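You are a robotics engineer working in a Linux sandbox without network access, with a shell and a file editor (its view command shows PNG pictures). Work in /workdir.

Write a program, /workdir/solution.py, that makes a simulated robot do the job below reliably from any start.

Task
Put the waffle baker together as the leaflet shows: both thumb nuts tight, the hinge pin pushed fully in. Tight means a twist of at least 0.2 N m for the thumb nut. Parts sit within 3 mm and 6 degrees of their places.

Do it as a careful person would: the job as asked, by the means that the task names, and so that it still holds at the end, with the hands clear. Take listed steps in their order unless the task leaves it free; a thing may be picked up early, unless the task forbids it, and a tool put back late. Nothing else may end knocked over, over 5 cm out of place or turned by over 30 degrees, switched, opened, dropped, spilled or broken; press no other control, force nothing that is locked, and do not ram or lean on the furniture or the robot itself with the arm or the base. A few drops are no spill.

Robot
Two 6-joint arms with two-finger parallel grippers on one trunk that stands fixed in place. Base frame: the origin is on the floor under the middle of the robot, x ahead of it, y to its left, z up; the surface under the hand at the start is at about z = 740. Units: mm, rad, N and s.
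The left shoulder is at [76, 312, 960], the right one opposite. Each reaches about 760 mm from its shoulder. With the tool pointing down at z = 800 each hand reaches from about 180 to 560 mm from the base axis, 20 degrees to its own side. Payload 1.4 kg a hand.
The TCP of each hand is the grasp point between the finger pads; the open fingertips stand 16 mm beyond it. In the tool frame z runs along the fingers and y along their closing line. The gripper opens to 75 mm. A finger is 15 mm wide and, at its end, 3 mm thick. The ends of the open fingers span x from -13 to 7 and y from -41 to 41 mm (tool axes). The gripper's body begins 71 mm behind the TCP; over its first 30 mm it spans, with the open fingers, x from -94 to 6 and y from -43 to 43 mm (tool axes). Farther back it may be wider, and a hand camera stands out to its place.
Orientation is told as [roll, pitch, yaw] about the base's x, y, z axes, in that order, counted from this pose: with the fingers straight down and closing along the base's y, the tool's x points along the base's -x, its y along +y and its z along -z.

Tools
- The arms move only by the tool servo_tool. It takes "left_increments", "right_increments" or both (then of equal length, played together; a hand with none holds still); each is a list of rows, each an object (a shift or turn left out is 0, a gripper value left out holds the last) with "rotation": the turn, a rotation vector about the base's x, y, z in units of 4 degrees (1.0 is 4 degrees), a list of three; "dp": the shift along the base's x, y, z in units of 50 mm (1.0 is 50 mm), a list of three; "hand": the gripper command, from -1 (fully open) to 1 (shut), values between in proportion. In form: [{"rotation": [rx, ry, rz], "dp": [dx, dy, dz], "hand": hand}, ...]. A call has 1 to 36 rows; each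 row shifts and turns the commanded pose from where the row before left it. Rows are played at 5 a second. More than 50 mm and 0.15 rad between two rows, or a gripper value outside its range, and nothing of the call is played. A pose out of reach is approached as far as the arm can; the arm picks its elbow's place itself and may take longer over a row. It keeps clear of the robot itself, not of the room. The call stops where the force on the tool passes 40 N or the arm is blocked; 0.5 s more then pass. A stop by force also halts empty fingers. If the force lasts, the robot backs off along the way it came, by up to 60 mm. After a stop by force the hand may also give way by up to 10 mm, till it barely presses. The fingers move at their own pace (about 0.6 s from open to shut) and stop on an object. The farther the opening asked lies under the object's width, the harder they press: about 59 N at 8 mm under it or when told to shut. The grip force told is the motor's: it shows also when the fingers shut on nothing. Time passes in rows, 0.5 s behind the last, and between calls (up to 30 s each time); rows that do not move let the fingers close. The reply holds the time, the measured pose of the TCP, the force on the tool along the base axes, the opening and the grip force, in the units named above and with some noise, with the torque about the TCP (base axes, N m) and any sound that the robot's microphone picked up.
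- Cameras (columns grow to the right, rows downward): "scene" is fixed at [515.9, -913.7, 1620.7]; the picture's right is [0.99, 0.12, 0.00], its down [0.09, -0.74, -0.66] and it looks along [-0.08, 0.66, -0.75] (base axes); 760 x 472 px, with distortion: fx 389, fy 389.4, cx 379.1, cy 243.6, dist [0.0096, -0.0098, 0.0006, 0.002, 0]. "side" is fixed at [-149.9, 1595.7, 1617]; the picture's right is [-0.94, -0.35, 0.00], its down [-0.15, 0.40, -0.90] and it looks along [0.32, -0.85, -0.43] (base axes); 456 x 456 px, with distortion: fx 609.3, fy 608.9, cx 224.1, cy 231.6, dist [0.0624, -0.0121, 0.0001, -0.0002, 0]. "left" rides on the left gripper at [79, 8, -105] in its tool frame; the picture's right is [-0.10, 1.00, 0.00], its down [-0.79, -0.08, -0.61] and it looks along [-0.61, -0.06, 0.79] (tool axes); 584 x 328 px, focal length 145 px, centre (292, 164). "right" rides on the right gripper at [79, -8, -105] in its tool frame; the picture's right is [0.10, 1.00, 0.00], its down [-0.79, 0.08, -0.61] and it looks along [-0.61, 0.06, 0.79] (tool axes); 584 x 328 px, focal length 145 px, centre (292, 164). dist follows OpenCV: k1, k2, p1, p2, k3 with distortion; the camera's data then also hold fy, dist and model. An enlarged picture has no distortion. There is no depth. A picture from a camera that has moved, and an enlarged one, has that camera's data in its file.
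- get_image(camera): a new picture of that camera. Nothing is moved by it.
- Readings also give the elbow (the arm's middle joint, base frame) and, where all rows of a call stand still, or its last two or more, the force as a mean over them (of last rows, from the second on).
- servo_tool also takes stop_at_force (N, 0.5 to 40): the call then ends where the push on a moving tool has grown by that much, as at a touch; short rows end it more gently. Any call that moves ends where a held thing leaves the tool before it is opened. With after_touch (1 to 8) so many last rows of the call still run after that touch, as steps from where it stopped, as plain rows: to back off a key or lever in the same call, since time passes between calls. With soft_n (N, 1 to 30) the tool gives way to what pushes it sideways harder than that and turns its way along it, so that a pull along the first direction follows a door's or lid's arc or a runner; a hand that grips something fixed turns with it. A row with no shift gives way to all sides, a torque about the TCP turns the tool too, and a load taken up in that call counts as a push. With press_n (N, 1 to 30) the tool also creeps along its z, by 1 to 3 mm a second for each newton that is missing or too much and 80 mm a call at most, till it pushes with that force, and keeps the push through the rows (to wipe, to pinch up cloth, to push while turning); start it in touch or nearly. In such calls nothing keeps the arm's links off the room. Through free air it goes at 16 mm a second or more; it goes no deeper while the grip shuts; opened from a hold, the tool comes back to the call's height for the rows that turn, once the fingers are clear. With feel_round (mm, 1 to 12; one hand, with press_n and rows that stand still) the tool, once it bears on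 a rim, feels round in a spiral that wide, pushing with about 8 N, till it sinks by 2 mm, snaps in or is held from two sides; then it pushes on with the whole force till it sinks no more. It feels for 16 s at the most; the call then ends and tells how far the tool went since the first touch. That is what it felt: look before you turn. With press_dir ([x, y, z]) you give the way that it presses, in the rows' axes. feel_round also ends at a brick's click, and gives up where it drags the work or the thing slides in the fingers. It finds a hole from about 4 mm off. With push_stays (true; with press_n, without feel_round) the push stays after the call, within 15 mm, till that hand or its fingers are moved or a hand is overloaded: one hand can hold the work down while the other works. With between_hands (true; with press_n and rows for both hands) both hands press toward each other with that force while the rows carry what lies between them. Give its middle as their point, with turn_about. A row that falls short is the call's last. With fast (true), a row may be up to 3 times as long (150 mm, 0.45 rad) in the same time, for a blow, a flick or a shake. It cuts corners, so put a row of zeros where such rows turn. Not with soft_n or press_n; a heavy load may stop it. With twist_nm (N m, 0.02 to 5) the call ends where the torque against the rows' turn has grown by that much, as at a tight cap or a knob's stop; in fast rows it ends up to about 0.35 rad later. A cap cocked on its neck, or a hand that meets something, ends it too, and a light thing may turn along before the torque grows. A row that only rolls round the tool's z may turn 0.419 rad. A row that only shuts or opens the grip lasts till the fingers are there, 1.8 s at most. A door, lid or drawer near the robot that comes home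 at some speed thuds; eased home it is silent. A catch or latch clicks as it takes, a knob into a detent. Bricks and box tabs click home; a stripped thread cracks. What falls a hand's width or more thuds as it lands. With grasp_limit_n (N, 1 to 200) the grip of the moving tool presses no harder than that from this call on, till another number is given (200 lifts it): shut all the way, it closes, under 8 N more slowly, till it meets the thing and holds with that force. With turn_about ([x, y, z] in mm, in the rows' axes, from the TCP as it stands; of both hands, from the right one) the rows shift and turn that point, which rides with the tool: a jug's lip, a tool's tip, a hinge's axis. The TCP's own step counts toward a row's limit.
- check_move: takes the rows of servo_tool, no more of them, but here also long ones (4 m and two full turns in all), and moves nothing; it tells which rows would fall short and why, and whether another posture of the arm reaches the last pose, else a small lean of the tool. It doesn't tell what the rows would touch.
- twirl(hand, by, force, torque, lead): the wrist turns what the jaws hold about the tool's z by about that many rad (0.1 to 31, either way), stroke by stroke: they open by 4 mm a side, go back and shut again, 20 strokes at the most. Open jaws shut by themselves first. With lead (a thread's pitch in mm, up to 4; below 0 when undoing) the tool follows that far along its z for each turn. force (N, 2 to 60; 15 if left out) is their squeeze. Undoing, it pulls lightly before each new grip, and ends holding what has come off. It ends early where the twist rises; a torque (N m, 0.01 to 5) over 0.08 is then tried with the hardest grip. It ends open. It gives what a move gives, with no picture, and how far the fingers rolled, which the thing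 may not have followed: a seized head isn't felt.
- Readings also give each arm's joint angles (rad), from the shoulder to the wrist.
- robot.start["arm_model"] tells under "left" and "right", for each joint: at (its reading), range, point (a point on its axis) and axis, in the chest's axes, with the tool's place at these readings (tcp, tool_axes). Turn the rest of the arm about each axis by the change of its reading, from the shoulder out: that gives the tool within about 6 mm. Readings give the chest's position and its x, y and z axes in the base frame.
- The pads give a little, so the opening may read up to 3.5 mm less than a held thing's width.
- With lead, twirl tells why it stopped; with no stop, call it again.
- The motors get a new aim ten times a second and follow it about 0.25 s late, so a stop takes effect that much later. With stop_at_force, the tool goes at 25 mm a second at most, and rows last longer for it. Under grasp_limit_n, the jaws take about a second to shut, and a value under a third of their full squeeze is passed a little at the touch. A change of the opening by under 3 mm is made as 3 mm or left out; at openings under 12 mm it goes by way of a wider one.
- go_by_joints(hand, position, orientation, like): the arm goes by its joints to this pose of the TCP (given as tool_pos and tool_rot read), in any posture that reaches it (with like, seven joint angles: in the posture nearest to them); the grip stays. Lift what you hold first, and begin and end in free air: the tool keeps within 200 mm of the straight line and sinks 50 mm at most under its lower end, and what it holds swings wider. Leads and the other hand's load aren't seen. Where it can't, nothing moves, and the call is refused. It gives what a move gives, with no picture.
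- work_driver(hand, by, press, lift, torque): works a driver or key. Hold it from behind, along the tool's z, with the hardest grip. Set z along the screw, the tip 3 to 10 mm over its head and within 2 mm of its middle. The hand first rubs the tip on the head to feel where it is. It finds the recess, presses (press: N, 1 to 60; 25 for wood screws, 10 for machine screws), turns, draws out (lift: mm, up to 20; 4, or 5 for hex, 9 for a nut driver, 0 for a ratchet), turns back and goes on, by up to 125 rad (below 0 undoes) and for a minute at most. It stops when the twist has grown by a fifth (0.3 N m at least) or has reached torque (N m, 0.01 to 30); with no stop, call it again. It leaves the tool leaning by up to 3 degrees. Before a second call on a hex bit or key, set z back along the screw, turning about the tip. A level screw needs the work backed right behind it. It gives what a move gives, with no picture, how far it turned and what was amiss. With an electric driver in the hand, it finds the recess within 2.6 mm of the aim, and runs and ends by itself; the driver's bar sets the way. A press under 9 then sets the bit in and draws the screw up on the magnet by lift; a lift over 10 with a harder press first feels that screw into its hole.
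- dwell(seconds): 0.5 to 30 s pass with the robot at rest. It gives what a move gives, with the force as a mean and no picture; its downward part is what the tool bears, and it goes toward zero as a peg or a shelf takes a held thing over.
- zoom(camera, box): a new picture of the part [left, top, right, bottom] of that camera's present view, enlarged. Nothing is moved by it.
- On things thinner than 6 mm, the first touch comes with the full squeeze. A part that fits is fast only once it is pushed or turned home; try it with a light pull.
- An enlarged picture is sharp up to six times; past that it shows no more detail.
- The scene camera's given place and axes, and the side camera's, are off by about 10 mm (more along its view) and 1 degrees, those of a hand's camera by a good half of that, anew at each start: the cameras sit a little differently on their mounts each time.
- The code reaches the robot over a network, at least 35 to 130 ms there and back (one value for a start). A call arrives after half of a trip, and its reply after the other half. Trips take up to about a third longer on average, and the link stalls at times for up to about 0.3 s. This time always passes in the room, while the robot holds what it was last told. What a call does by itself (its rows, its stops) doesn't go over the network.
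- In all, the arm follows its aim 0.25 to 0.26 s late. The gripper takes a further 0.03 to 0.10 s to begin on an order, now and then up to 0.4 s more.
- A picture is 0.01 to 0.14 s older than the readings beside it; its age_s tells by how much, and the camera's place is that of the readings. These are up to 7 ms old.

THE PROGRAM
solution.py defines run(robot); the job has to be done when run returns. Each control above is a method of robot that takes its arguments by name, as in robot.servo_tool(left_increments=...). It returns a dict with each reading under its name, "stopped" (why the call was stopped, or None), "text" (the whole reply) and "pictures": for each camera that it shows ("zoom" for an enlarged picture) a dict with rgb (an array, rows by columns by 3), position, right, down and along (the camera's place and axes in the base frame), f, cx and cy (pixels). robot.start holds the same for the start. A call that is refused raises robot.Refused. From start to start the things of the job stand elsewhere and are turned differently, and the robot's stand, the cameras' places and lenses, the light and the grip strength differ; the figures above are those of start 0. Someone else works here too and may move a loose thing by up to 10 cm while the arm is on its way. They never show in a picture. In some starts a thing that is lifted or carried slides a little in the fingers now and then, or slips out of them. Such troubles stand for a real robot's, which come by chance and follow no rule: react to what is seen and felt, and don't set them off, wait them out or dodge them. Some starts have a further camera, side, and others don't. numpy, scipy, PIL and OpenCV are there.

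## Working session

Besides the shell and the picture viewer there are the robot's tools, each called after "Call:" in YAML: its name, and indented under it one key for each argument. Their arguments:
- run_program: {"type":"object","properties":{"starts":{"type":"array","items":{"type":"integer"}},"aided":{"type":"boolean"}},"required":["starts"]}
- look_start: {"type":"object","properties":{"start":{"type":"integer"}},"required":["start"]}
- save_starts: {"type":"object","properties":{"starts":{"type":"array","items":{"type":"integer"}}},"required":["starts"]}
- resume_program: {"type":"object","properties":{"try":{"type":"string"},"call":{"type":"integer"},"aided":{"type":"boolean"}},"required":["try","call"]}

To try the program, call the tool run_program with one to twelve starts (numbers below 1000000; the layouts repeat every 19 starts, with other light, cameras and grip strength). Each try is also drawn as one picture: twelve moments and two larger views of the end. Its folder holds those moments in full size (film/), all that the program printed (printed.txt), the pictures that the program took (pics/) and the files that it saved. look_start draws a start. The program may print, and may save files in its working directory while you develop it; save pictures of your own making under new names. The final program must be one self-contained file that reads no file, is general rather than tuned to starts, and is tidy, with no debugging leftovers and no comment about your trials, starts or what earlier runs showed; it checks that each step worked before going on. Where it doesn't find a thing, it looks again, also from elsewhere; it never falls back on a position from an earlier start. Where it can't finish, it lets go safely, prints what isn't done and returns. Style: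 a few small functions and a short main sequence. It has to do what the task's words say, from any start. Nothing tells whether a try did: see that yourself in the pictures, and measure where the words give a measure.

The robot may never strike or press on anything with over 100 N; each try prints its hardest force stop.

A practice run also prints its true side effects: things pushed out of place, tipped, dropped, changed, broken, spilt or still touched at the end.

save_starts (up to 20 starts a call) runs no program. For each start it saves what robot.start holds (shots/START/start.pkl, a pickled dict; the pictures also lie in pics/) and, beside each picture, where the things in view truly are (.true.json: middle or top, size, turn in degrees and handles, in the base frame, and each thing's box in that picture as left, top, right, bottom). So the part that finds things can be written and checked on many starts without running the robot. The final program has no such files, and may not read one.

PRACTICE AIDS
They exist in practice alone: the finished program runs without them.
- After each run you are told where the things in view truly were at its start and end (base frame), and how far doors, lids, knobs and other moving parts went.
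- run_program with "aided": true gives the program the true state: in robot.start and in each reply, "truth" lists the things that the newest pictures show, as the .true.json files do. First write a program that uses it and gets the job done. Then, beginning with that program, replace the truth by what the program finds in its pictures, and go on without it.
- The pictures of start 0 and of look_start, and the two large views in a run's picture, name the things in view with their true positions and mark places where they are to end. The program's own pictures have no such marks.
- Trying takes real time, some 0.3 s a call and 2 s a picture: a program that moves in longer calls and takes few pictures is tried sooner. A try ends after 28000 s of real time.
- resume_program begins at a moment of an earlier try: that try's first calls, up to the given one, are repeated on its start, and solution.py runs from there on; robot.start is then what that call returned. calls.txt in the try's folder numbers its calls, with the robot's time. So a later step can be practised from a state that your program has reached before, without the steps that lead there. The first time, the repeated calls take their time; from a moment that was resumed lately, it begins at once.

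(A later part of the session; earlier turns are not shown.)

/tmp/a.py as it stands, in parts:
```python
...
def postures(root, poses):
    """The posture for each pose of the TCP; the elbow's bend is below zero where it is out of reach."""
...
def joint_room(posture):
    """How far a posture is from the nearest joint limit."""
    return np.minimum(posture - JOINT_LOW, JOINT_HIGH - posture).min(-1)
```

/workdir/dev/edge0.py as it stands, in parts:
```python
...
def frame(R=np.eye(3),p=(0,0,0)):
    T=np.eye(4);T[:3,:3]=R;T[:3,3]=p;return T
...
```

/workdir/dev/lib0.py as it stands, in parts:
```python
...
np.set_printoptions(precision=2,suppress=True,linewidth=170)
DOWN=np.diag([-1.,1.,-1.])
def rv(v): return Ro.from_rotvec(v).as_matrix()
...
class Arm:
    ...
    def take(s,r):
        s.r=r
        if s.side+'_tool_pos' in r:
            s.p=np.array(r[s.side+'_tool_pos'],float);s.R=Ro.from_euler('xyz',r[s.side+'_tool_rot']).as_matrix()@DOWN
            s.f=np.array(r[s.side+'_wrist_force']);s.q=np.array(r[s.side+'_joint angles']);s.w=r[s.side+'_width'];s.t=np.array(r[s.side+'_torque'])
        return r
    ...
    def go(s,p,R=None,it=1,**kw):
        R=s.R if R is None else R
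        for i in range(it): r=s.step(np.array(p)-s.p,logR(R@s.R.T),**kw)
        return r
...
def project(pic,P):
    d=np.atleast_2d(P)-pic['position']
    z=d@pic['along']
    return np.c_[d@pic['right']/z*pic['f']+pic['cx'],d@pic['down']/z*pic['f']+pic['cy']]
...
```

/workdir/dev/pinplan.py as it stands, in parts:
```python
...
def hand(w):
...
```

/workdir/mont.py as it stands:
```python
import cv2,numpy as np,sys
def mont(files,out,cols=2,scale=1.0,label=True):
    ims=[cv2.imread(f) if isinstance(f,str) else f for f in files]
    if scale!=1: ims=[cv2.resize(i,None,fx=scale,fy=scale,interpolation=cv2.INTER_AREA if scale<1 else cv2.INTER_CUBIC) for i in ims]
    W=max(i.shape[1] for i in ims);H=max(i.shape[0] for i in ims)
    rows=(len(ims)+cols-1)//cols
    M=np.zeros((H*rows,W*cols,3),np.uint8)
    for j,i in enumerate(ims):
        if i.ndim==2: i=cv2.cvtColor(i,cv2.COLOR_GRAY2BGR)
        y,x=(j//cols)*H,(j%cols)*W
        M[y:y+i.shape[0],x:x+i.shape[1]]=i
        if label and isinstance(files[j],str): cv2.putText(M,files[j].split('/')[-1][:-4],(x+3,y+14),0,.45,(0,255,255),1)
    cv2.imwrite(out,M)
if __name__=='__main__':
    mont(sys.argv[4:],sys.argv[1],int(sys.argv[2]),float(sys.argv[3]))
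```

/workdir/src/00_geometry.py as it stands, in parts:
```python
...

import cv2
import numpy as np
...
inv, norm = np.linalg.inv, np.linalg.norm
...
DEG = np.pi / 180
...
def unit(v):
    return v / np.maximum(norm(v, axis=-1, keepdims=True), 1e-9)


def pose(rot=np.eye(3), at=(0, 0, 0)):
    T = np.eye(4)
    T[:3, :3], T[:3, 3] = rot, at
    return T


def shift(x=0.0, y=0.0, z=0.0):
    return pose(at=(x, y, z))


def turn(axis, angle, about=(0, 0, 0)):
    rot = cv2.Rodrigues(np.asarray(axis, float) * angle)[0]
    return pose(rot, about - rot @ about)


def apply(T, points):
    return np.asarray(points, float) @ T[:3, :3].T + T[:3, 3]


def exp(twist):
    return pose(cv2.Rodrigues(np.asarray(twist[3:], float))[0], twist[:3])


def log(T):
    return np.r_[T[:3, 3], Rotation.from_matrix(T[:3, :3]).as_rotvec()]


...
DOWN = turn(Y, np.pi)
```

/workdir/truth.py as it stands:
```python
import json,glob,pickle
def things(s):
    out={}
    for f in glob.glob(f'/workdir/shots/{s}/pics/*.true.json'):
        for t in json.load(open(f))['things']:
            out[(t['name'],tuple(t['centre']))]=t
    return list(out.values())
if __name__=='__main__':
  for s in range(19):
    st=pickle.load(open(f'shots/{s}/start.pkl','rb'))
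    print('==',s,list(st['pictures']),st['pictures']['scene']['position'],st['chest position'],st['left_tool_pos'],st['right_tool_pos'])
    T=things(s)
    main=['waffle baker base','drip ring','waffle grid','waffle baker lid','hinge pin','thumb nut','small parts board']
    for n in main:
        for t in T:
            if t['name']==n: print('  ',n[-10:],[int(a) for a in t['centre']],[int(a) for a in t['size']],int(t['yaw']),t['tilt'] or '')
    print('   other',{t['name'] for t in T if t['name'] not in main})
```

View /workdir/v/a.png

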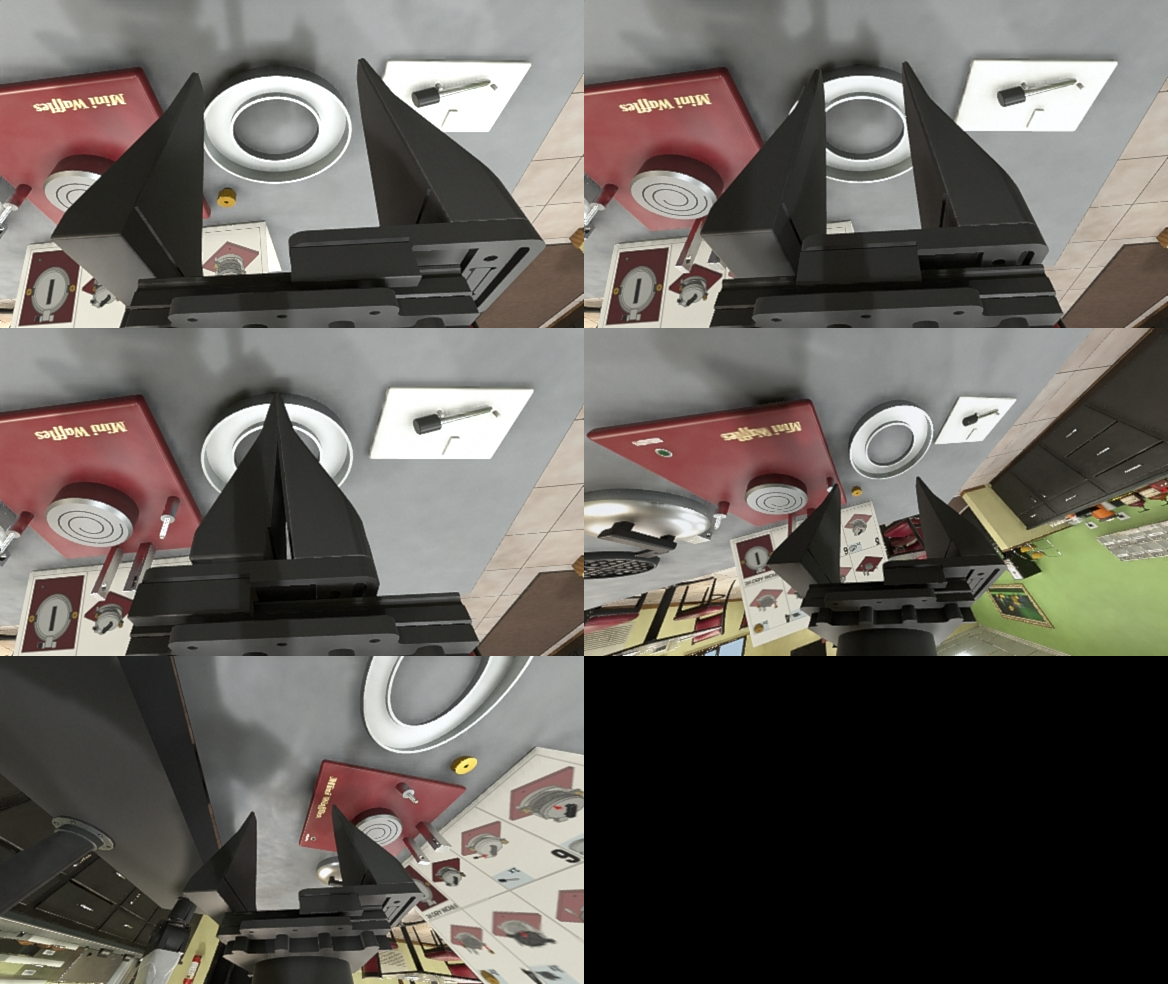

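```bash
cd /workdir && cat > src/20_shapes.py <<'EOF'


# ---------------------------------------------------------------- shapes

class Shape:
    """Edge points to look for, and solids that hide things and stand in the way."""

    def __init__(self):
        self.edges, self.boxes, self.rods = np.zeros((0, 7)), [], []

    def edge(self, points, along, radius=0):
        """With a radius, the points lie on the axis of a round bar whose two outlines are seen."""
        along = unit(np.broadcast_to(along, points.shape))
        for side in (radius, -radius) if radius else (0,):
            self.edges = np.r_[self.edges, np.c_[points, along, np.full(len(points), side)]]

    def line(self, start, end, count, radius=0):
        way = np.subtract(end, start)
        self.edge(start + np.outer(0.05 + 0.9 * (np.arange(count) + 0.5) / max(count, 1), way), way, radius)

    def circle(self, centre, radius, count, axis=2):
        angle = 2 * np.pi * (np.arange(count)[:, None] + 0.5) / max(count, 1)
        u, v = np.eye(3)[axis - 2], np.eye(3)[axis - 1]
        self.edge(centre + radius * (np.cos(angle) * u + np.sin(angle) * v), np.cos(angle) * v - np.sin(angle) * u)

    def box(self, low, high, counts=(0, 0, 0), radius=0):
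        self.boxes.append((np.add(low, 0.3 * radius), np.add(high, -0.3 * radius)))
        self.wires(np.add(low, radius), np.add(high, -radius), counts, radius)

    def wires(self, low, high, counts, radius=0):
        for corner in set(itertools.product(*zip(low, high))):
            for axis in np.flatnonzero(np.equal(corner, low)):
                self.line(corner, np.where(np.arange(3) == axis, high, corner), counts[axis], radius)

    def rod(self, start, length, radius, counts=(0, 0, 0), axis=2, bore=0):
        """A cylinder or tube; counts are the edge points along it, round its start and round its end."""
        end = start + length * np.eye(3)[axis]
        self.rods.append((np.array(start, float), length, radius, axis, bore))
        self.line(start, end, counts[0], radius)
        for centre, count in ((start, counts[1]), (end, counts[2])):
            self.circle(centre, radius, count, axis)
            self.circle(centre, bore, count if bore else 0, axis)

    def outline(self, eye):
        points, along, radius = self.edges[:, :3], self.edges[:, 3:6], self.edges[:, 6:]
        return points + radius * unit(np.cross(along, points - eye)), along

    def hides(self, points, eye, skin=0.35):
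        """Which points lie behind one of the solids."""
        rays = eye - points + 1e-6
        hidden = np.zeros(len(points), bool)
        for low, high in self.boxes:
            a, b = (low + skin - points) / rays, (high - skin - points) / rays
            hidden |= np.maximum(np.minimum(a, b).max(1), 0) < np.minimum(np.maximum(a, b).min(1), 1)
        for start, length, radius, axis, bore in self.rods:
            a, b = (start[axis] + [[skin], [length - skin]] - points[:, axis]) / rays[:, axis]
            origin, ray = np.delete(points - start, axis, 1), np.delete(rays, axis, 1)
            square = (ray * ray).sum(1)
            nearest = -(origin * ray).sum(1) / square
            miss = (origin * origin).sum(1) / square - nearest ** 2
            outer, inner = (np.sqrt(np.maximum(r * r / square - miss, 0)) for r in (radius - skin, bore and bore + skin))
            enter = np.maximum(np.maximum(np.minimum(a, b), 0), nearest - outer)
            leave = np.minimum(np.minimum(np.maximum(a, b), 1), nearest + outer)
            hidden |= (enter < leave) & ((enter < nearest - inner) | (leave > nearest + inner))
        return hidden

    def distance(self, points):
        """How far each point is from the nearest solid."""
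        beyond = [np.maximum(low - points, points - high) for low, high in self.boxes]
        for start, length, radius, axis, bore in self.rods:
            out, up = norm(np.delete(points - start, axis, -1), axis=-1), points[..., axis] - start[axis]
            beyond.append(np.stack([np.maximum(out - radius, bore - out if bore else -radius),
                                    np.maximum(-up, up - length)], -1))
        return np.min([norm(np.maximum(d, 0), axis=-1) + np.minimum(d.max(-1), 0) for d in beyond], 0)


# The baker's frame: origin on the table under the heater, x toward the hinge, y toward the post with the blind hole.
STUDS = np.array([[0, 100.0, 74], [0, -100, 74]])
HINGE = np.array([97.2, -26.9, 78.3])


def base_shape():
    shape = Shape()
    shape.box((-150, -118, 4), (118, 118, 22), (30, 30, 0), 5.5)
    shape.rod((0, 0, 22), 24, 50, (4, 30, 50))
    shape.rod((0, 0, 46), 4, 46, (0, 0, 50))
    for y in STUDS[:, 1]:
        shape.rod((0, y, 22), 28, 8, (6, 0, 16))
        shape.rod((0, y, 50), 24, 2.9, (8, 0, 0))
        shape.circle((0, y, 74), 2.3, 6)
    shape.box((89.5, -26.9, 22), (110.1, -17.2, 89), (5, 3, 10))
    shape.box((89.5, 17.2, 22), (110.1, 33.6, 89), (5, 4, 10))
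    for y in (-26.9, -17.2, 17.2):
        shape.circle((HINGE[0], y, HINGE[2]), 4.7, 10, axis=1)
    return shape


def ring_shape():
    shape = Shape()
    shape.rod((0, 0, 0), 20, 87, (3, 0, 70), bore=84)
    shape.rod((0, 0, 0), 3, 85, bore=51.1)
    shape.rod((0, 0, 0), 11, 54.1, (0, 0, 50), bore=51.1)
    for radius, z in ((87, 0), (84, 3), (51.1, 0)):
        shape.circle((0, 0, z), radius, 50)
    return shape


def grid_shape():
    shape = Shape()
    shape.rod((0, 0, 0), 18, 70, (3, 0, 70), bore=66)
    shape.rod((0, 0, 0), 8, 70, (0, 50, 0))
    for low, high, hole in ((69, 113, 100), (-113, -69, -100)):
        shape.box((-12.9, low, 0), (12.9, high, 9.7), (8, 10, 2))
        shape.circle((0, hole, 9.7), 3.9, 16)
    shape.wires((-1.7, -65, 14.5), (1.7, 65, 14.5), (0, 16, 0))
    shape.wires((-65, -1.7, 14.5), (65, 1.7, 14.5), (16, 0, 0))
    for x, y in itertools.product((-57, -42, -27, -12, 12, 27, 42, 57), repeat=2):
        if np.hypot(x, y) < 59:
            shape.wires((x - 3.7, y - 3.7, 14), (x + 3.7, y + 3.7, 14), (1, 1, 0))
    return shape


def lid_shape():
    shape = Shape()
    shape.rod((0, 0, 0), 21, 75, (3, 70, 70))
    shape.rod((0, 0, 21), 7, 60)
    shape.rod((0, 0, 28), 7, 40)
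    shape.box((87, -15.9, 5), (107, 15.9, 24.6), (8, 10, 6))
    shape.box((70, -15.9, 7), (87, 15.9, 24.6), (5, 0, 0))
    for y in (-15.9, 15.9):
        shape.circle((97, y, 15), 4.7, 10, axis=1)
    shape.box((-40, -9, 46), (49, 9, 61), (20, 5, 2), 2.5)
    return shape


def nut_shape():
    shape = Shape()
    shape.rod((0, 0, 5), 14, 13, (5, 24, 24))
    shape.rod((0, 0, 0), 5, 8, (2, 12, 0))
    shape.circle((0, 0, 19), 3.3, 10)
    return shape


def pin_shape():
    """The origin is where the shaft leaves the head, and x runs toward the tip."""
    shape = Shape()
    shape.rod((-22, 0, 0), 22, 8.5, (10, 16, 16), axis=0)
    shape.rod((0, 0, 0), 50, 3.5, (16, 0, 0), axis=0)
    shape.circle((56, 0, 0), 1.5, 4, axis=0)
    return shape


# The corners of a finger in the tool's frame, y counted from its pad: first along its outline as the camera sees it.
FINGER = np.array([[0, 28, -46], [4, 8.8, -10], [7, 2.6, 16], [7, 0, 16], [-5, 0, 10], [-58, 3, -46],
                   [8, 4.5, -62], [3, 28, -58], [-94, 4, -56], [-94, 28, -62]])


def fingers(width):
    return [(FINGER + [0, width / 2, 0]) * [1, side, 1] for side in (1, -1)]


def finger_shape(width):
    shape = Shape()
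    for corners in fingers(width):
        for start, count in ((0, 12), (1, 12), (2, 2), (3, 3), (4, 12)):
            shape.line(corners[start], corners[start + 1], count)
    return shape
EOF
sed -i 's/^import cv2$/import itertools\n\nimport cv2/' src/00_geometry.py
cat > src/30_vision.py <<'EOF'


# ---------------------------------------------------------------- fitting a shape to a picture

RANDOM = np.random.default_rng(0)


def sample(image, pixels):
    return cv2.remap(image, pixels.astype(np.float32), None, cv2.INTER_LINEAR, borderMode=cv2.BORDER_CONSTANT)


class View:
    """A picture from a hand camera, prepared for finding edges. Poses here are in the camera's frame."""

    def __init__(self, picture, tool, width):
        self.rgb, self.focal = picture['rgb'], picture['f']
        self.centre = np.array([picture['cx'], picture['cy']]) - 0.5
        self.light = cv2.GaussianBlur(np.log(self.rgb + np.float32(20)), (0, 0), 0.8)
        self.free = self.beside_hand(tool, width)
        du, dv = (cv2.Sobel(self.light, -1, *order, scale=1 / 8) for order in ((1, 0), (0, 1)))
        strength = (du * du + dv * dv).mean(2)
        self.grain = max(np.sqrt(np.median(strength)), 0.004)
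        nearby = cv2.dilate(strength, np.ones((5, 5), np.uint8))
        self.directions = {0: np.dstack([(du * du - dv * dv).mean(2), (2 * du * dv).mean(2)])
                           * (self.free / (nearby + (4 * self.grain) ** 2))[..., None]}

    def pixels(self, points):
        return points[..., :2] * (self.focal / np.maximum(points[..., 2:], 1)) + self.centre

    def beside_hand(self, tool, width):
        """One where the picture shows the room, zero at its border and where it shows the hand."""
        free = np.zeros(self.rgb.shape[:2], np.float32)
        free[3:-3, 3:-3] = 1
        if tool is not None:
            body = list(itertools.product((8, -40), (-66, 66), (-54, -125)))
            for corners in fingers(width) + [body]:
                hull = cv2.convexHull(self.pixels(apply(tool, corners)).astype(np.int32))
                cv2.fillConvexPoly(free, hull, 0)
                cv2.polylines(free, [hull], True, 0, int(self.focal / 70) + 2)
        return free

    def edges(self, shape, place, others=()):
        """The shape's edge points that can be seen, and their normals in the picture."""
        eye = inv(place)[:3, 3]
        points, along = shape.outline(eye)
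        seen = apply(place, points)
        pixels = self.pixels(seen)
        shown = (sample(self.free, pixels[None])[0] > 0.9) & (seen[:, 2] > 20)
        for solid, where in [(shape, place), *others]:
            if shown.any():
                shown[shown] = ~solid.hides(apply(inv(where), seen[shown]), inv(where)[:3, 3])
        tangents = unit(self.pixels(apply(place, points + 0.1 * along)) - pixels)
        return points[shown], tangents[shown] @ [[0, 1], [-1, 0]]

    def agreement(self, place, points, normals, twists, blur):
        """For each small change of the pose, how well the picture's edges run like the shape's: up to about 1."""
        if blur not in self.directions:
            self.directions[blur] = cv2.GaussianBlur(self.directions[0], (0, 0), blur) * np.hypot(1, blur)
        motions = np.concatenate([np.broadcast_to(np.eye(3)[:, None], (3, len(points), 3)),
                                  np.cross(np.eye(3)[:, None], points)]) @ place[:3, :3].T
        seen = (twists.astype(np.float32) @ motions.reshape(6, -1).astype(np.float32)).reshape(len(twists), -1, 3)
        found = sample(self.directions[blur], self.pixels(seen + apply(place, points).astype(np.float32)))
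        doubled = np.c_[normals[:, 0] ** 2 - normals[:, 1] ** 2, 2 * normals.prod(1)]
        return np.minimum(np.einsum('npk,pk->np', found, doubled), 1).mean(1)

    def leverage(self, place, points, normals):
        """How many pixels each edge point moves along its normal for a change of the pose."""
        seen = apply(place, points)
        push = np.c_[normals, -(normals * seen[:, :2]).sum(1) / seen[:, 2]] * self.focal / seen[:, 2:] @ place[:3, :3]
        return np.c_[push, np.cross(points, push)]

    def offsets(self, pixels, normals, reach):
        """How far along each normal the picture's edge lies, and whether there is one."""
        steps = np.arange(-reach - 1, reach + 1.1, 0.5)
        track = pixels[:, None] + steps[:, None] * normals[:, None]
        profile = sum(sample(self.light, track + side * normals[:, None, ::-1] * [1, -1]) for side in (-1.5, 0, 1.5)) / 3
        slope = np.sqrt(((profile[:, 2:] - profile[:, :-2]) ** 2).mean(2))
        before, here, after = slope[:, :-2], slope[:, 1:-1], slope[:, 2:]
        peaks = (here > before) & (here >= after) & (here > 2 * self.grain)
        merit = peaks * np.sqrt(here) * np.exp(-1.4 * (steps[2:-2] / reach) ** 2)
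        best = np.arange(len(pixels)), merit.argmax(1)
        between = 0.25 * (before - after)[best] / np.minimum((before - 2 * here + after)[best], -1e-9)
        return steps[2:-2][best[1]] + between, merit[best] > 0


def rough_fits(view, shape, guess, spread, others):
    """Searches the likely poses, coarse to fine, and gives the few best as changes of the guess."""
    points, normals = view.edges(shape, guess, others)
    if len(points) < 12:
        return []
    points, normals = (a[::len(points) // 200 + 1] for a in (points, normals))
    leverage, sure = view.leverage(guess, points, normals), inv(spread)
    stiffness = leverage.T @ leverage / len(points)
    doubt = np.sqrt(np.trace(stiffness @ spread))
    best, scatter = np.zeros((1, 6)), 1.5 * spread
    for blur in [b for b in (8, 5, 3, 2) if b < 0.6 * doubt] + [1.5, 1]:
        twists = best[RANDOM.integers(len(best), size=1500)]
        twists = np.r_[best, twists + RANDOM.normal(size=twists.shape) @ np.linalg.cholesky(scatter).T]
        merit = view.agreement(guess, points, normals, twists, blur) - 0.004 * (twists @ sure * twists).sum(1)
        best, scatter = twists[np.argsort(-merit)[:60]], inv(sure + stiffness / (0.6 * blur) ** 2)
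    distinct = []
    for twist in best:
        if all((twist - other) @ stiffness @ (twist - other) > 4 for other in distinct):
            distinct.append(twist)
    return distinct[:3]


def fine_fit(view, shape, guess, spread, others, twist):
    """Draws the edge points onto the nearest edges. Gives the quality of the fit, the pose and its covariance."""
    place, sure = guess @ exp(twist), inv(spread)
    for reach in (4, 3, 2.5, 2, 2):
        points, normals = view.edges(shape, place, others)
        if len(points) < 12:
            return 0.0, guess, spread
        offset, found = view.offsets(view.pixels(apply(place, points)), normals, reach)
        leverage, twist, step = view.leverage(place, points, normals), log(inv(guess) @ place), np.zeros(6)
        noise = np.hypot(0.4, 0.2 * view.focal / place[2, 3]) * np.sqrt(max(len(points) / 25, 1))
        for width in (reach, 0.6 * reach, 0.5 * reach, 0.5 * reach):
            weighted = leverage.T * found / (1 + ((offset - leverage @ step) / width) ** 2) ** 2 / noise ** 2
            left = inv(sure + weighted @ leverage)
            step = left @ (weighted @ offset - sure @ twist)
        place = place @ exp(step)
    quality = view.agreement(place, points, normals, np.zeros((1, 6)), 0)[0]
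    return quality * len(points) / (len(points) + 6) - 0.003 * twist @ sure @ twist, place, left


def fit(view, shape, guess, spread, others=()):
    fits = [fine_fit(view, shape, guess, spread, others, twist)
            for twist in rough_fits(view, shape, guess, spread, others)]
    return max(fits, key=lambda found: found[0], default=(0.0, guess, spread))
EOF
cat > dev/t2.py <<'EOF'
def vantage(A,spot,dist,roll=0):
    sg=1 if A.side=='left' else -1
    root=np.array([60,300*sg,960.]);az=np.arctan2(spot[1]-root[1],spot[0]-root[0])
    for lean in range(0,60,5):
        T=shift(*spot)@turn(Z,az)@turn(Y,-lean*DEG)@turn(Z,roll*DEG)@DOWN@shift(-79+.12*dist,0,105-dist)
        if joint_room(postures(root,T))>.2: return T
def snap(robot,A,box):
    r=robot.zoom(camera=A.side,box=box);A.take(r)
    return dict(pic=r['pictures']['zoom'],side=A.side,p=A.p,R=A.R,w=A.w,truth=r.get('truth'),keys=list(r))
def run(robot):
    L=Arm(robot,'left');R=Arm(robot,'right');s=robot.start;out=[]
    truth=s['truth']
    L.go([280,400,1030.],DOWN,it=1);R.go([280,-400,1030.],DOWN,it=1)
    for A,sg in((L,1),(R,-1)):
        for hand in(-1,-.1):
            A.step(hand=hand,still=3)
            out.append(dict(snap(robot,A,[292-sg*8-110,115,292-sg*8+110,239]),kind='fing'))
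        A.step(hand=1,still=3)
        for spot in((300,590),(560,590),(560,360),(300,360),(300,130),(560,130)):
            T=vantage(A,[spot[0],sg*spot[1],740],350)
            A.go(T[:3,3],T[:3,:3],it=1,still=1)
            out.append(dict(snap(robot,A,[292-135,0,292+135,152]),kind='scan',spot=spot))
        if A is L:
            A.step(hand=-1)
            for t in truth:
                if t['name'] in('thumb nut','hinge pin'):
                    for roll,lean in((0,0),(40,35)):
                        c=np.array(t['centre'],float)
                        root=np.array([60,300,960.]);az=np.arctan2(c[1]-root[1],c[0]-root[0])
                        for le in range(lean,60,5):
                            T=shift(*c)@turn(Z,az+roll*DEG*np.sign(c[1]-300))@turn(Y,-le*DEG)@DOWN@shift(0,0,-70)@shift(0,0,0)
                            T[2,3]=max(T[2,3],850 if abs(c[1])<260 else 810)
                            if joint_room(postures(root,T))>.1: break
                        else: continue
                        A.go(T[:3,3]+[0,0,100],T[:3,:3]);A.go(T[:3,3],T[:3,:3],still=1)
                        pic=robot.get_image(camera='left')['pictures']['left']
                        u,v=project(pic,c)[0];h=32 if t['name']=='thumb nut' else 46;w=h*584/328
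                        v=max(v,h)
                        out.append(dict(snap(robot,A,[u-w,v-h,u+w,v+h]),kind=t['name'],at=t))
                        A.step([0,0,100])
        A.go([280,sg*400,1030.],DOWN)
    pickle.dump((truth,out),open('views.pkl','wb'))
EOF
cat src/00_geometry.py src/10_kinematics.py > /tmp/a.py; cat dev/lib0.py /tmp/a.py dev/t2.py | sed 's/^DOWN=np.diag/D3=np.diag/; s/as_matrix()@DOWN/as_matrix()@D3/; s/\],DOWN/],D3/g' > solution.py; grep -n "D3" solution.py | head
```

```text
4:D3=np.diag([-1.,1.,-1.])
16:            s.p=np.array(r[s.side+'_tool_pos'],float);s.R=Ro.from_euler('xyz',r[s.side+'_tool_rot']).as_matrix()@D3
186:    L.go([280,400,1030.],D3,it=1);R.go([280,-400,1030.],D3,it=1)
214:        A.go([280,sg*400,1030.],D3)
```

Call:
run_program:
  starts: [0,2,3,5,9,11,12,15,16,17]
  aided: true

```text
start 0: the program ran to its end; ended at 84 s after 69 calls; force stops 0; side effects: none; picture: runs/009_start0/film.png
truly, at the start (base frame, mm): waffle baker base middle [512.0, -29.0, 784.0], turned -96.0 degrees; drip ring middle [553.0, 239.0, 750.0], turned 163.0 degrees; waffle grid middle [515.0, -516.0, 749.0], turned 127.0 degrees; waffle baker lid middle [503.0, -263.0, 770.0], turned -5.0 degrees; hinge pin middle [375.0, 512.0, 747.0], turned -6.0 degrees; thumb nut middle [311.0, 72.0, 749.0], turned 34.0 degrees; thumb nut middle [339.0, 303.0, 757.0], turned 85.0 degrees; small parts board middle [364.0, 351.0, 748.0], turned -88.0 degrees; letter l tile middle [341.0, -742.0, 775.0], turned -96.0 degrees; letter f tile middle [410.0, -750.0, 775.0], turned -96.0 degrees; letter l tile middle [335.0, -798.0, 775.0], turned -96.0 degrees; letter a tile middle [480.0, -757.0, 775.0], turned -96.0 degrees
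truly, at the end (base frame, mm): waffle baker base middle [512.0, -29.0, 784.0], turned -96.0 degrees; drip ring middle [553.0, 239.0, 750.0], turned 163.0 degrees; waffle grid middle [515.0, -516.0, 749.0], turned 127.0 degrees; waffle baker lid middle [503.0, -263.0, 770.0], turned -5.0 degrees; hinge pin middle [375.0, 512.0, 747.0], turned -6.0 degrees; thumb nut middle [311.0, 72.0, 749.0], turned 34.0 degrees; thumb nut middle [339.0, 303.0, 757.0], turned 85.0 degrees; small parts board middle [364.0, 351.0, 748.0], turned -88.0 degrees; letter l tile middle [341.0, -742.0, 775.0], turned -96.0 degrees; letter f tile middle [410.0, -750.0, 775.0], turned -96.0 degrees

start 2: the program ran to its end; ended at 80 s after 64 calls; force stops 0; side effects: none; picture: runs/009_start2/film.png
truly, at the start (base frame, mm): waffle baker base middle [501.0, 76.0, 784.0], turned -89.0 degrees; drip ring middle [471.0, 313.0, 750.0], turned -89.0 degrees; waffle grid middle [666.0, -379.0, 749.0], turned 93.0 degrees; waffle baker lid middle [547.0, -153.0, 770.0], turned -93.0 degrees; hinge pin middle [430.0, 504.0, 755.0], turned -82.0 degrees; thumb nut middle [199.0, 314.0, 749.0], turned -15.0 degrees; thumb nut middle [593.0, 228.0, 749.0], turned -3.0 degrees; small parts board middle [449.0, 503.0, 748.0], turned -98.0 degrees
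truly, at the end (base frame, mm): waffle baker base middle [501.0, 76.0, 784.0], turned -89.0 degrees; drip ring middle [471.0, 313.0, 750.0], turned -89.0 degrees; waffle grid middle [666.0, -379.0, 749.0], turned 93.0 degrees; waffle baker lid middle [547.0, -153.0, 770.0], turned -93.0 degrees; hinge pin middle [430.0, 504.0, 755.0], turned -82.0 degrees; thumb nut middle [199.0, 314.0, 749.0], turned -15.0 degrees; thumb nut middle [593.0, 228.0, 749.0], turned -3.0 degrees; small parts board middle [449.0, 503.0, 748.0], turned -98.0 degrees; letter l tile middle [438.0, -650.0, 775.0], turned -89.0 degrees; letter f tile middle [508.0, -648.0, 775.0], turned -89.0 degrees; letter l tile middle [439.0, -706.0, 775.0], turned -89.0 degrees

start 3: the program ran to its end; ended at 84 s after 69 calls; force stops 0; side effects: none; picture: runs/009_start3/film.png
truly, at the start (base frame, mm): waffle baker base middle [536.0, 68.0, 784.0], turned -80.0 degrees; drip ring middle [385.0, 305.0, 750.0], turned -84.0 degrees; waffle grid middle [495.0, -383.0, 749.0], turned -177.0 degrees; waffle baker lid middle [453.0, -169.0, 770.0], turned -88.0 degrees; hinge pin middle [502.0, 498.0, 747.0], turned 22.0 degrees; thumb nut middle [527.0, 240.0, 749.0], turned 180.0 degrees; thumb nut middle [654.0, 265.0, 749.0], turned 78.0 degrees; letter l tile middle [455.0, -672.0, 775.0], turned -87.0 degrees; small parts board middle [422.0, 516.0, 748.0], turned -107.0 degrees; letter f tile middle [525.0, -668.0, 775.0], turned -87.0 degrees; letter l tile middle [458.0, -728.0, 775.0], turned -87.0 degrees; letter h tile middle [528.0, -724.0, 775.0], turned -87.0 degrees; letter a tile middle [595.0, -664.0, 775.0], turned -87.0 degrees; letter m tile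 middle [462.0, -784.0, 775.0], turned -87.0 degrees; tile holder middle [528.0, -724.0, 749.0], turned -87.0 degrees
truly, at the end (base frame, mm): waffle baker base middle [536.0, 68.0, 784.0], turned -80.0 degrees; drip ring middle [385.0, 305.0, 750.0], turned -84.0 degrees; waffle grid middle [495.0, -383.0, 749.0], turned -177.0 degrees; waffle baker lid middle [453.0, -169.0, 770.0], turned -88.0 degrees; hinge pin middle [502.0, 498.0, 747.0], turned 22.0 degrees; thumb nut middle [527.0, 240.0, 749.0], turned 180.0 degrees; thumb nut middle [654.0, 265.0, 749.0], turned 78.0 degrees; small parts board middle [422.0, 516.0, 748.0], turned -107.0 degrees; letter l tile middle [455.0, -672.0, 775.0], turned -87.0 degrees; letter f tile middle [525.0, -668.0, 775.0], turned -87.0 degrees

start 5: the program ran to its end; ended at 80 s after 69 calls; force stops 0; side effects: none; picture: runs/009_start5/film.png
truly, at the start (base frame, mm): waffle baker base middle [507.0, -148.0, 784.0], turned -97.0 degrees; drip ring middle [532.0, 79.0, 750.0], turned -99.0 degrees; waffle grid middle [363.0, -572.0, 749.0], turned -169.0 degrees; waffle baker lid middle [478.0, -359.0, 770.0], turned -97.0 degrees; hinge pin middle [601.0, 252.0, 747.0], turned -92.0 degrees; thumb nut middle [320.0, 114.0, 749.0], turned 23.0 degrees; thumb nut middle [347.0, 181.0, 749.0], turned 8.0 degrees; small parts board middle [504.0, 290.0, 748.0], turned -96.0 degrees
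truly, at the end (base frame, mm): waffle baker base middle [507.0, -148.0, 784.0], turned -97.0 degrees; drip ring middle [532.0, 79.0, 750.0], turned -99.0 degrees; waffle grid middle [363.0, -572.0, 749.0], turned -169.0 degrees; waffle baker lid middle [478.0, -359.0, 770.0], turned -97.0 degrees; hinge pin middle [601.0, 252.0, 747.0], turned -92.0 degrees; thumb nut middle [320.0, 114.0, 749.0], turned 23.0 degrees; thumb nut middle [347.0, 181.0, 749.0], turned 8.0 degrees; small parts board middle [504.0, 290.0, 748.0], turned -96.0 degrees

start 9: the program ran to its end; ended at 84 s after 69 calls; force stops 0; side effects: none; picture: runs/009_start9/film.png
truly, at the start (base frame, mm): waffle baker base middle [507.0, -142.0, 784.0], turned -105.0 degrees; drip ring middle [511.0, 97.0, 750.0], turned -96.0 degrees; waffle grid middle [504.0, -612.0, 749.0], turned 171.0 degrees; waffle baker lid middle [418.0, -377.0, 770.0], turned -92.0 degrees; hinge pin middle [517.0, 337.0, 747.0], turned -34.0 degrees; thumb nut middle [649.0, 172.0, 749.0], turned -88.0 degrees; thumb nut middle [274.0, 53.0, 749.0], turned -130.0 degrees; small parts board middle [433.0, 320.0, 748.0], turned -91.0 degrees
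truly, at the end (base frame, mm): waffle baker base middle [507.0, -142.0, 784.0], turned -105.0 degrees; drip ring middle [511.0, 97.0, 750.0], turned -96.0 degrees; waffle grid middle [504.0, -612.0, 749.0], turned 171.0 degrees; waffle baker lid middle [418.0, -377.0, 770.0], turned -92.0 degrees; hinge pin middle [517.0, 337.0, 747.0], turned -34.0 degrees; thumb nut middle [649.0, 172.0, 749.0], turned -88.0 degrees; thumb nut middle [274.0, 53.0, 749.0], turned -130.0 degrees; small parts board middle [433.0, 320.0, 748.0], turned -91.0 degrees

start 11: the program ran to its end; ended at 83 s after 69 calls; force stops 0; side effects: none; picture: runs/009_start11/film.png
truly, at the start (base frame, mm): waffle baker base middle [503.0, 35.0, 784.0], turned -89.0 degrees; drip ring middle [421.0, 274.0, 750.0], turned -78.0 degrees; waffle grid middle [452.0, -448.0, 749.0], turned 72.0 degrees; waffle baker lid middle [486.0, -211.0, 770.0], turned -88.0 degrees; hinge pin middle [266.0, 541.0, 747.0], turned -42.0 degrees; thumb nut middle [363.0, 554.0, 757.0], turned -105.0 degrees; thumb nut middle [624.0, 502.0, 749.0], turned -80.0 degrees; small parts board middle [358.0, 488.0, 748.0], turned -84.0 degrees; letter l tile middle [443.0, -675.0, 775.0], turned -89.0 degrees; letter f tile middle [513.0, -674.0, 775.0], turned -89.0 degrees; letter l tile middle [443.0, -731.0, 775.0], turned -89.0 degrees; letter h tile middle [513.0, -730.0, 775.0], turned -89.0 degrees; letter a tile middle [583.0, -673.0, 775.0], turned -89.0 degrees; tile holder middle [513.0, -730.0, 749.0], turned -89.0 degrees; letter m tile middle [444.0, -787.0, 775.0], turned -89.0 degrees
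truly, at the end (base frame, mm): waffle baker base middle [503.0, 35.0, 784.0], turned -89.0 degrees; drip ring middle [421.0, 274.0, 750.0], turned -78.0 degrees; waffle grid middle [452.0, -448.0, 749.0], turned 72.0 degrees; waffle baker lid middle [486.0, -211.0, 770.0], turned -88.0 degrees; hinge pin middle [266.0, 541.0, 747.0], turned -42.0 degrees; thumb nut middle [363.0, 554.0, 757.0], turned -105.0 degrees; thumb nut middle [624.0, 502.0, 749.0], turned -80.0 degrees; small parts board middle [358.0, 488.0, 748.0], turned -84.0 degrees; letter l tile middle [443.0, -675.0, 775.0], turned -89.0 degrees; letter f tile middle [513.0, -674.0, 775.0], turned -89.0 degrees; letter l tile middle [443.0, -731.0, 775.0], turned -89.0 degrees

start 12: the program ran to its end; ended at 87 s after 69 calls; force stops 0; side effects: none; picture: runs/009_start12/film.png
truly, at the start (base frame, mm): waffle baker base middle [517.0, 33.0, 784.0], turned -95.0 degrees; drip ring middle [555.0, 295.0, 750.0], turned -91.0 degrees; waffle grid middle [551.0, -504.0, 749.0], turned 137.0 degrees; waffle baker lid middle [570.0, -242.0, 770.0], turned -72.0 degrees; hinge pin middle [587.0, 604.0, 748.0], turned -82.0 degrees; thumb nut middle [338.0, 482.0, 749.0], turned -119.0 degrees; thumb nut middle [317.0, 212.0, 749.0], turned -132.0 degrees; small parts board middle [547.0, 515.0, 748.0], turned -96.0 degrees
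truly, at the end (base frame, mm): waffle baker base middle [517.0, 33.0, 784.0], turned -95.0 degrees; drip ring middle [555.0, 295.0, 750.0], turned -91.0 degrees; waffle grid middle [551.0, -504.0, 749.0], turned 137.0 degrees; waffle baker lid middle [570.0, -242.0, 770.0], turned -72.0 degrees; hinge pin middle [587.0, 604.0, 748.0], turned -82.0 degrees; thumb nut middle [338.0, 482.0, 749.0], turned -119.0 degrees; thumb nut middle [317.0, 212.0, 749.0], turned -132.0 degrees; small parts board middle [547.0, 515.0, 748.0], turned -96.0 degrees; letter l tile middle [462.0, -692.0, 775.0], turned -89.0 degrees

start 15: the program ran to its end; ended at 82 s after 69 calls; force stops 0; side effects: none; picture: runs/009_start15/film.png
truly, at the start (base frame, mm): waffle baker base middle [590.0, -26.0, 784.0], turned -87.0 degrees; drip ring middle [534.0, 213.0, 750.0], turned -92.0 degrees; waffle grid middle [427.0, -489.0, 749.0], turned -126.0 degrees; waffle baker lid middle [562.0, -266.0, 770.0], turned -93.0 degrees; hinge pin middle [539.0, 346.0, 747.0], turned -137.0 degrees; thumb nut middle [651.0, 504.0, 749.0], turned -135.0 degrees; thumb nut middle [410.0, 33.0, 749.0], turned 138.0 degrees; small parts board middle [451.0, 403.0, 748.0], turned -91.0 degrees; letter l tile middle [458.0, -747.0, 775.0], turned -92.0 degrees; letter l tile middle [457.0, -803.0, 775.0], turned -92.0 degrees; letter f tile middle [528.0, -749.0, 775.0], turned -92.0 degrees
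truly, at the end (base frame, mm): waffle baker base middle [590.0, -26.0, 784.0], turned -87.0 degrees; drip ring middle [534.0, 213.0, 750.0], turned -92.0 degrees; waffle grid middle [427.0, -489.0, 749.0], turned -126.0 degrees; waffle baker lid middle [562.0, -266.0, 770.0], turned -93.0 degrees; hinge pin middle [539.0, 346.0, 747.0], turned -137.0 degrees; thumb nut middle [651.0, 504.0, 749.0], turned -135.0 degrees; thumb nut middle [410.0, 33.0, 749.0], turned 138.0 degrees; small parts board middle [451.0, 403.0, 748.0], turned -91.0 degrees

start 16: the program ran to its end; ended at 84 s after 69 calls; force stops 0; side effects: none; picture: runs/009_start16/film.png
truly, at the start (base frame, mm): waffle baker base middle [567.0, 96.0, 784.0], turned -90.0 degrees; drip ring middle [504.0, 326.0, 750.0], turned -88.0 degrees; waffle grid middle [575.0, -422.0, 749.0], turned -63.0 degrees; waffle baker lid middle [525.0, -146.0, 770.0], turned -83.0 degrees; hinge pin middle [331.0, 579.0, 747.0], turned 70.0 degrees; thumb nut middle [664.0, 328.0, 749.0], turned 88.0 degrees; thumb nut middle [389.0, 464.0, 757.0], turned -94.0 degrees; small parts board middle [383.0, 523.0, 748.0], turned -114.0 degrees; letter l tile middle [512.0, -638.0, 775.0], turned -88.0 degrees; letter l tile middle [514.0, -694.0, 775.0], turned -88.0 degrees; letter f tile middle [582.0, -636.0, 775.0], turned -88.0 degrees
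truly, at the end (base frame, mm): waffle baker base middle [567.0, 96.0, 784.0], turned -90.0 degrees; drip ring middle [504.0, 326.0, 750.0], turned -88.0 degrees; waffle grid middle [575.0, -422.0, 749.0], turned -63.0 degrees; waffle baker lid middle [525.0, -146.0, 770.0], turned -83.0 degrees; hinge pin middle [331.0, 579.0, 747.0], turned 70.0 degrees; thumb nut middle [664.0, 328.0, 749.0], turned 88.0 degrees; thumb nut middle [389.0, 464.0, 757.0], turned -94.0 degrees; small parts board middle [383.0, 523.0, 748.0], turned -114.0 degrees; letter l tile middle [512.0, -638.0, 775.0], turned -88.0 degrees

start 17: the program ran to its end; ended at 81 s after 69 calls; force stops 0; side effects: none; picture: runs/009_start17/film.png
truly, at the start (base frame, mm): waffle baker base middle [546.0, 23.0, 784.0], turned -100.0 degrees; drip ring middle [595.0, 260.0, 750.0], turned -97.0 degrees; waffle grid middle [480.0, -447.0, 749.0], turned -25.0 degrees; waffle baker lid middle [520.0, -200.0, 770.0], turned -97.0 degrees; hinge pin middle [479.0, 532.0, 747.0], turned 123.0 degrees; thumb nut middle [443.0, 442.0, 749.0], turned -99.0 degrees; thumb nut middle [417.0, 339.0, 749.0], turned 139.0 degrees; letter l tile middle [406.0, -689.0, 775.0], turned -97.0 degrees; letter f tile middle [476.0, -697.0, 775.0], turned -97.0 degrees; letter l tile middle [400.0, -744.0, 775.0], turned -97.0 degrees; letter h tile middle [469.0, -753.0, 775.0], turned -97.0 degrees; letter a tile middle [545.0, -705.0, 775.0], turned -97.0 degrees; small parts board middle [565.0, 455.0, 748.0], turned -97.0 degrees; tile holder middle [469.0, -753.0, 749.0], turned -97.0 degrees; letter m tile middle [393.0, -800.0, 775.0], turned -97.0 degrees
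truly, at the end (base frame, mm): waffle baker base middle [546.0, 23.0, 784.0], turned -100.0 degrees; drip ring middle [595.0, 260.0, 750.0], turned -97.0 degrees; waffle grid middle [480.0, -447.0, 749.0], turned -25.0 degrees; waffle baker lid middle [520.0, -200.0, 770.0], turned -97.0 degrees; hinge pin middle [479.0, 532.0, 747.0], turned 123.0 degrees; thumb nut middle [443.0, 442.0, 749.0], turned -99.0 degrees; thumb nut middle [417.0, 339.0, 749.0], turned 139.0 degrees; letter l tile middle [406.0, -689.0, 775.0], turned -97.0 degrees; small parts board middle [565.0, 455.0, 748.0], turned -97.0 degrees; letter f tile middle [476.0, -697.0, 775.0], turned -97.0 degrees; letter l tile middle [400.0, -744.0, 775.0], turned -97.0 degrees
```

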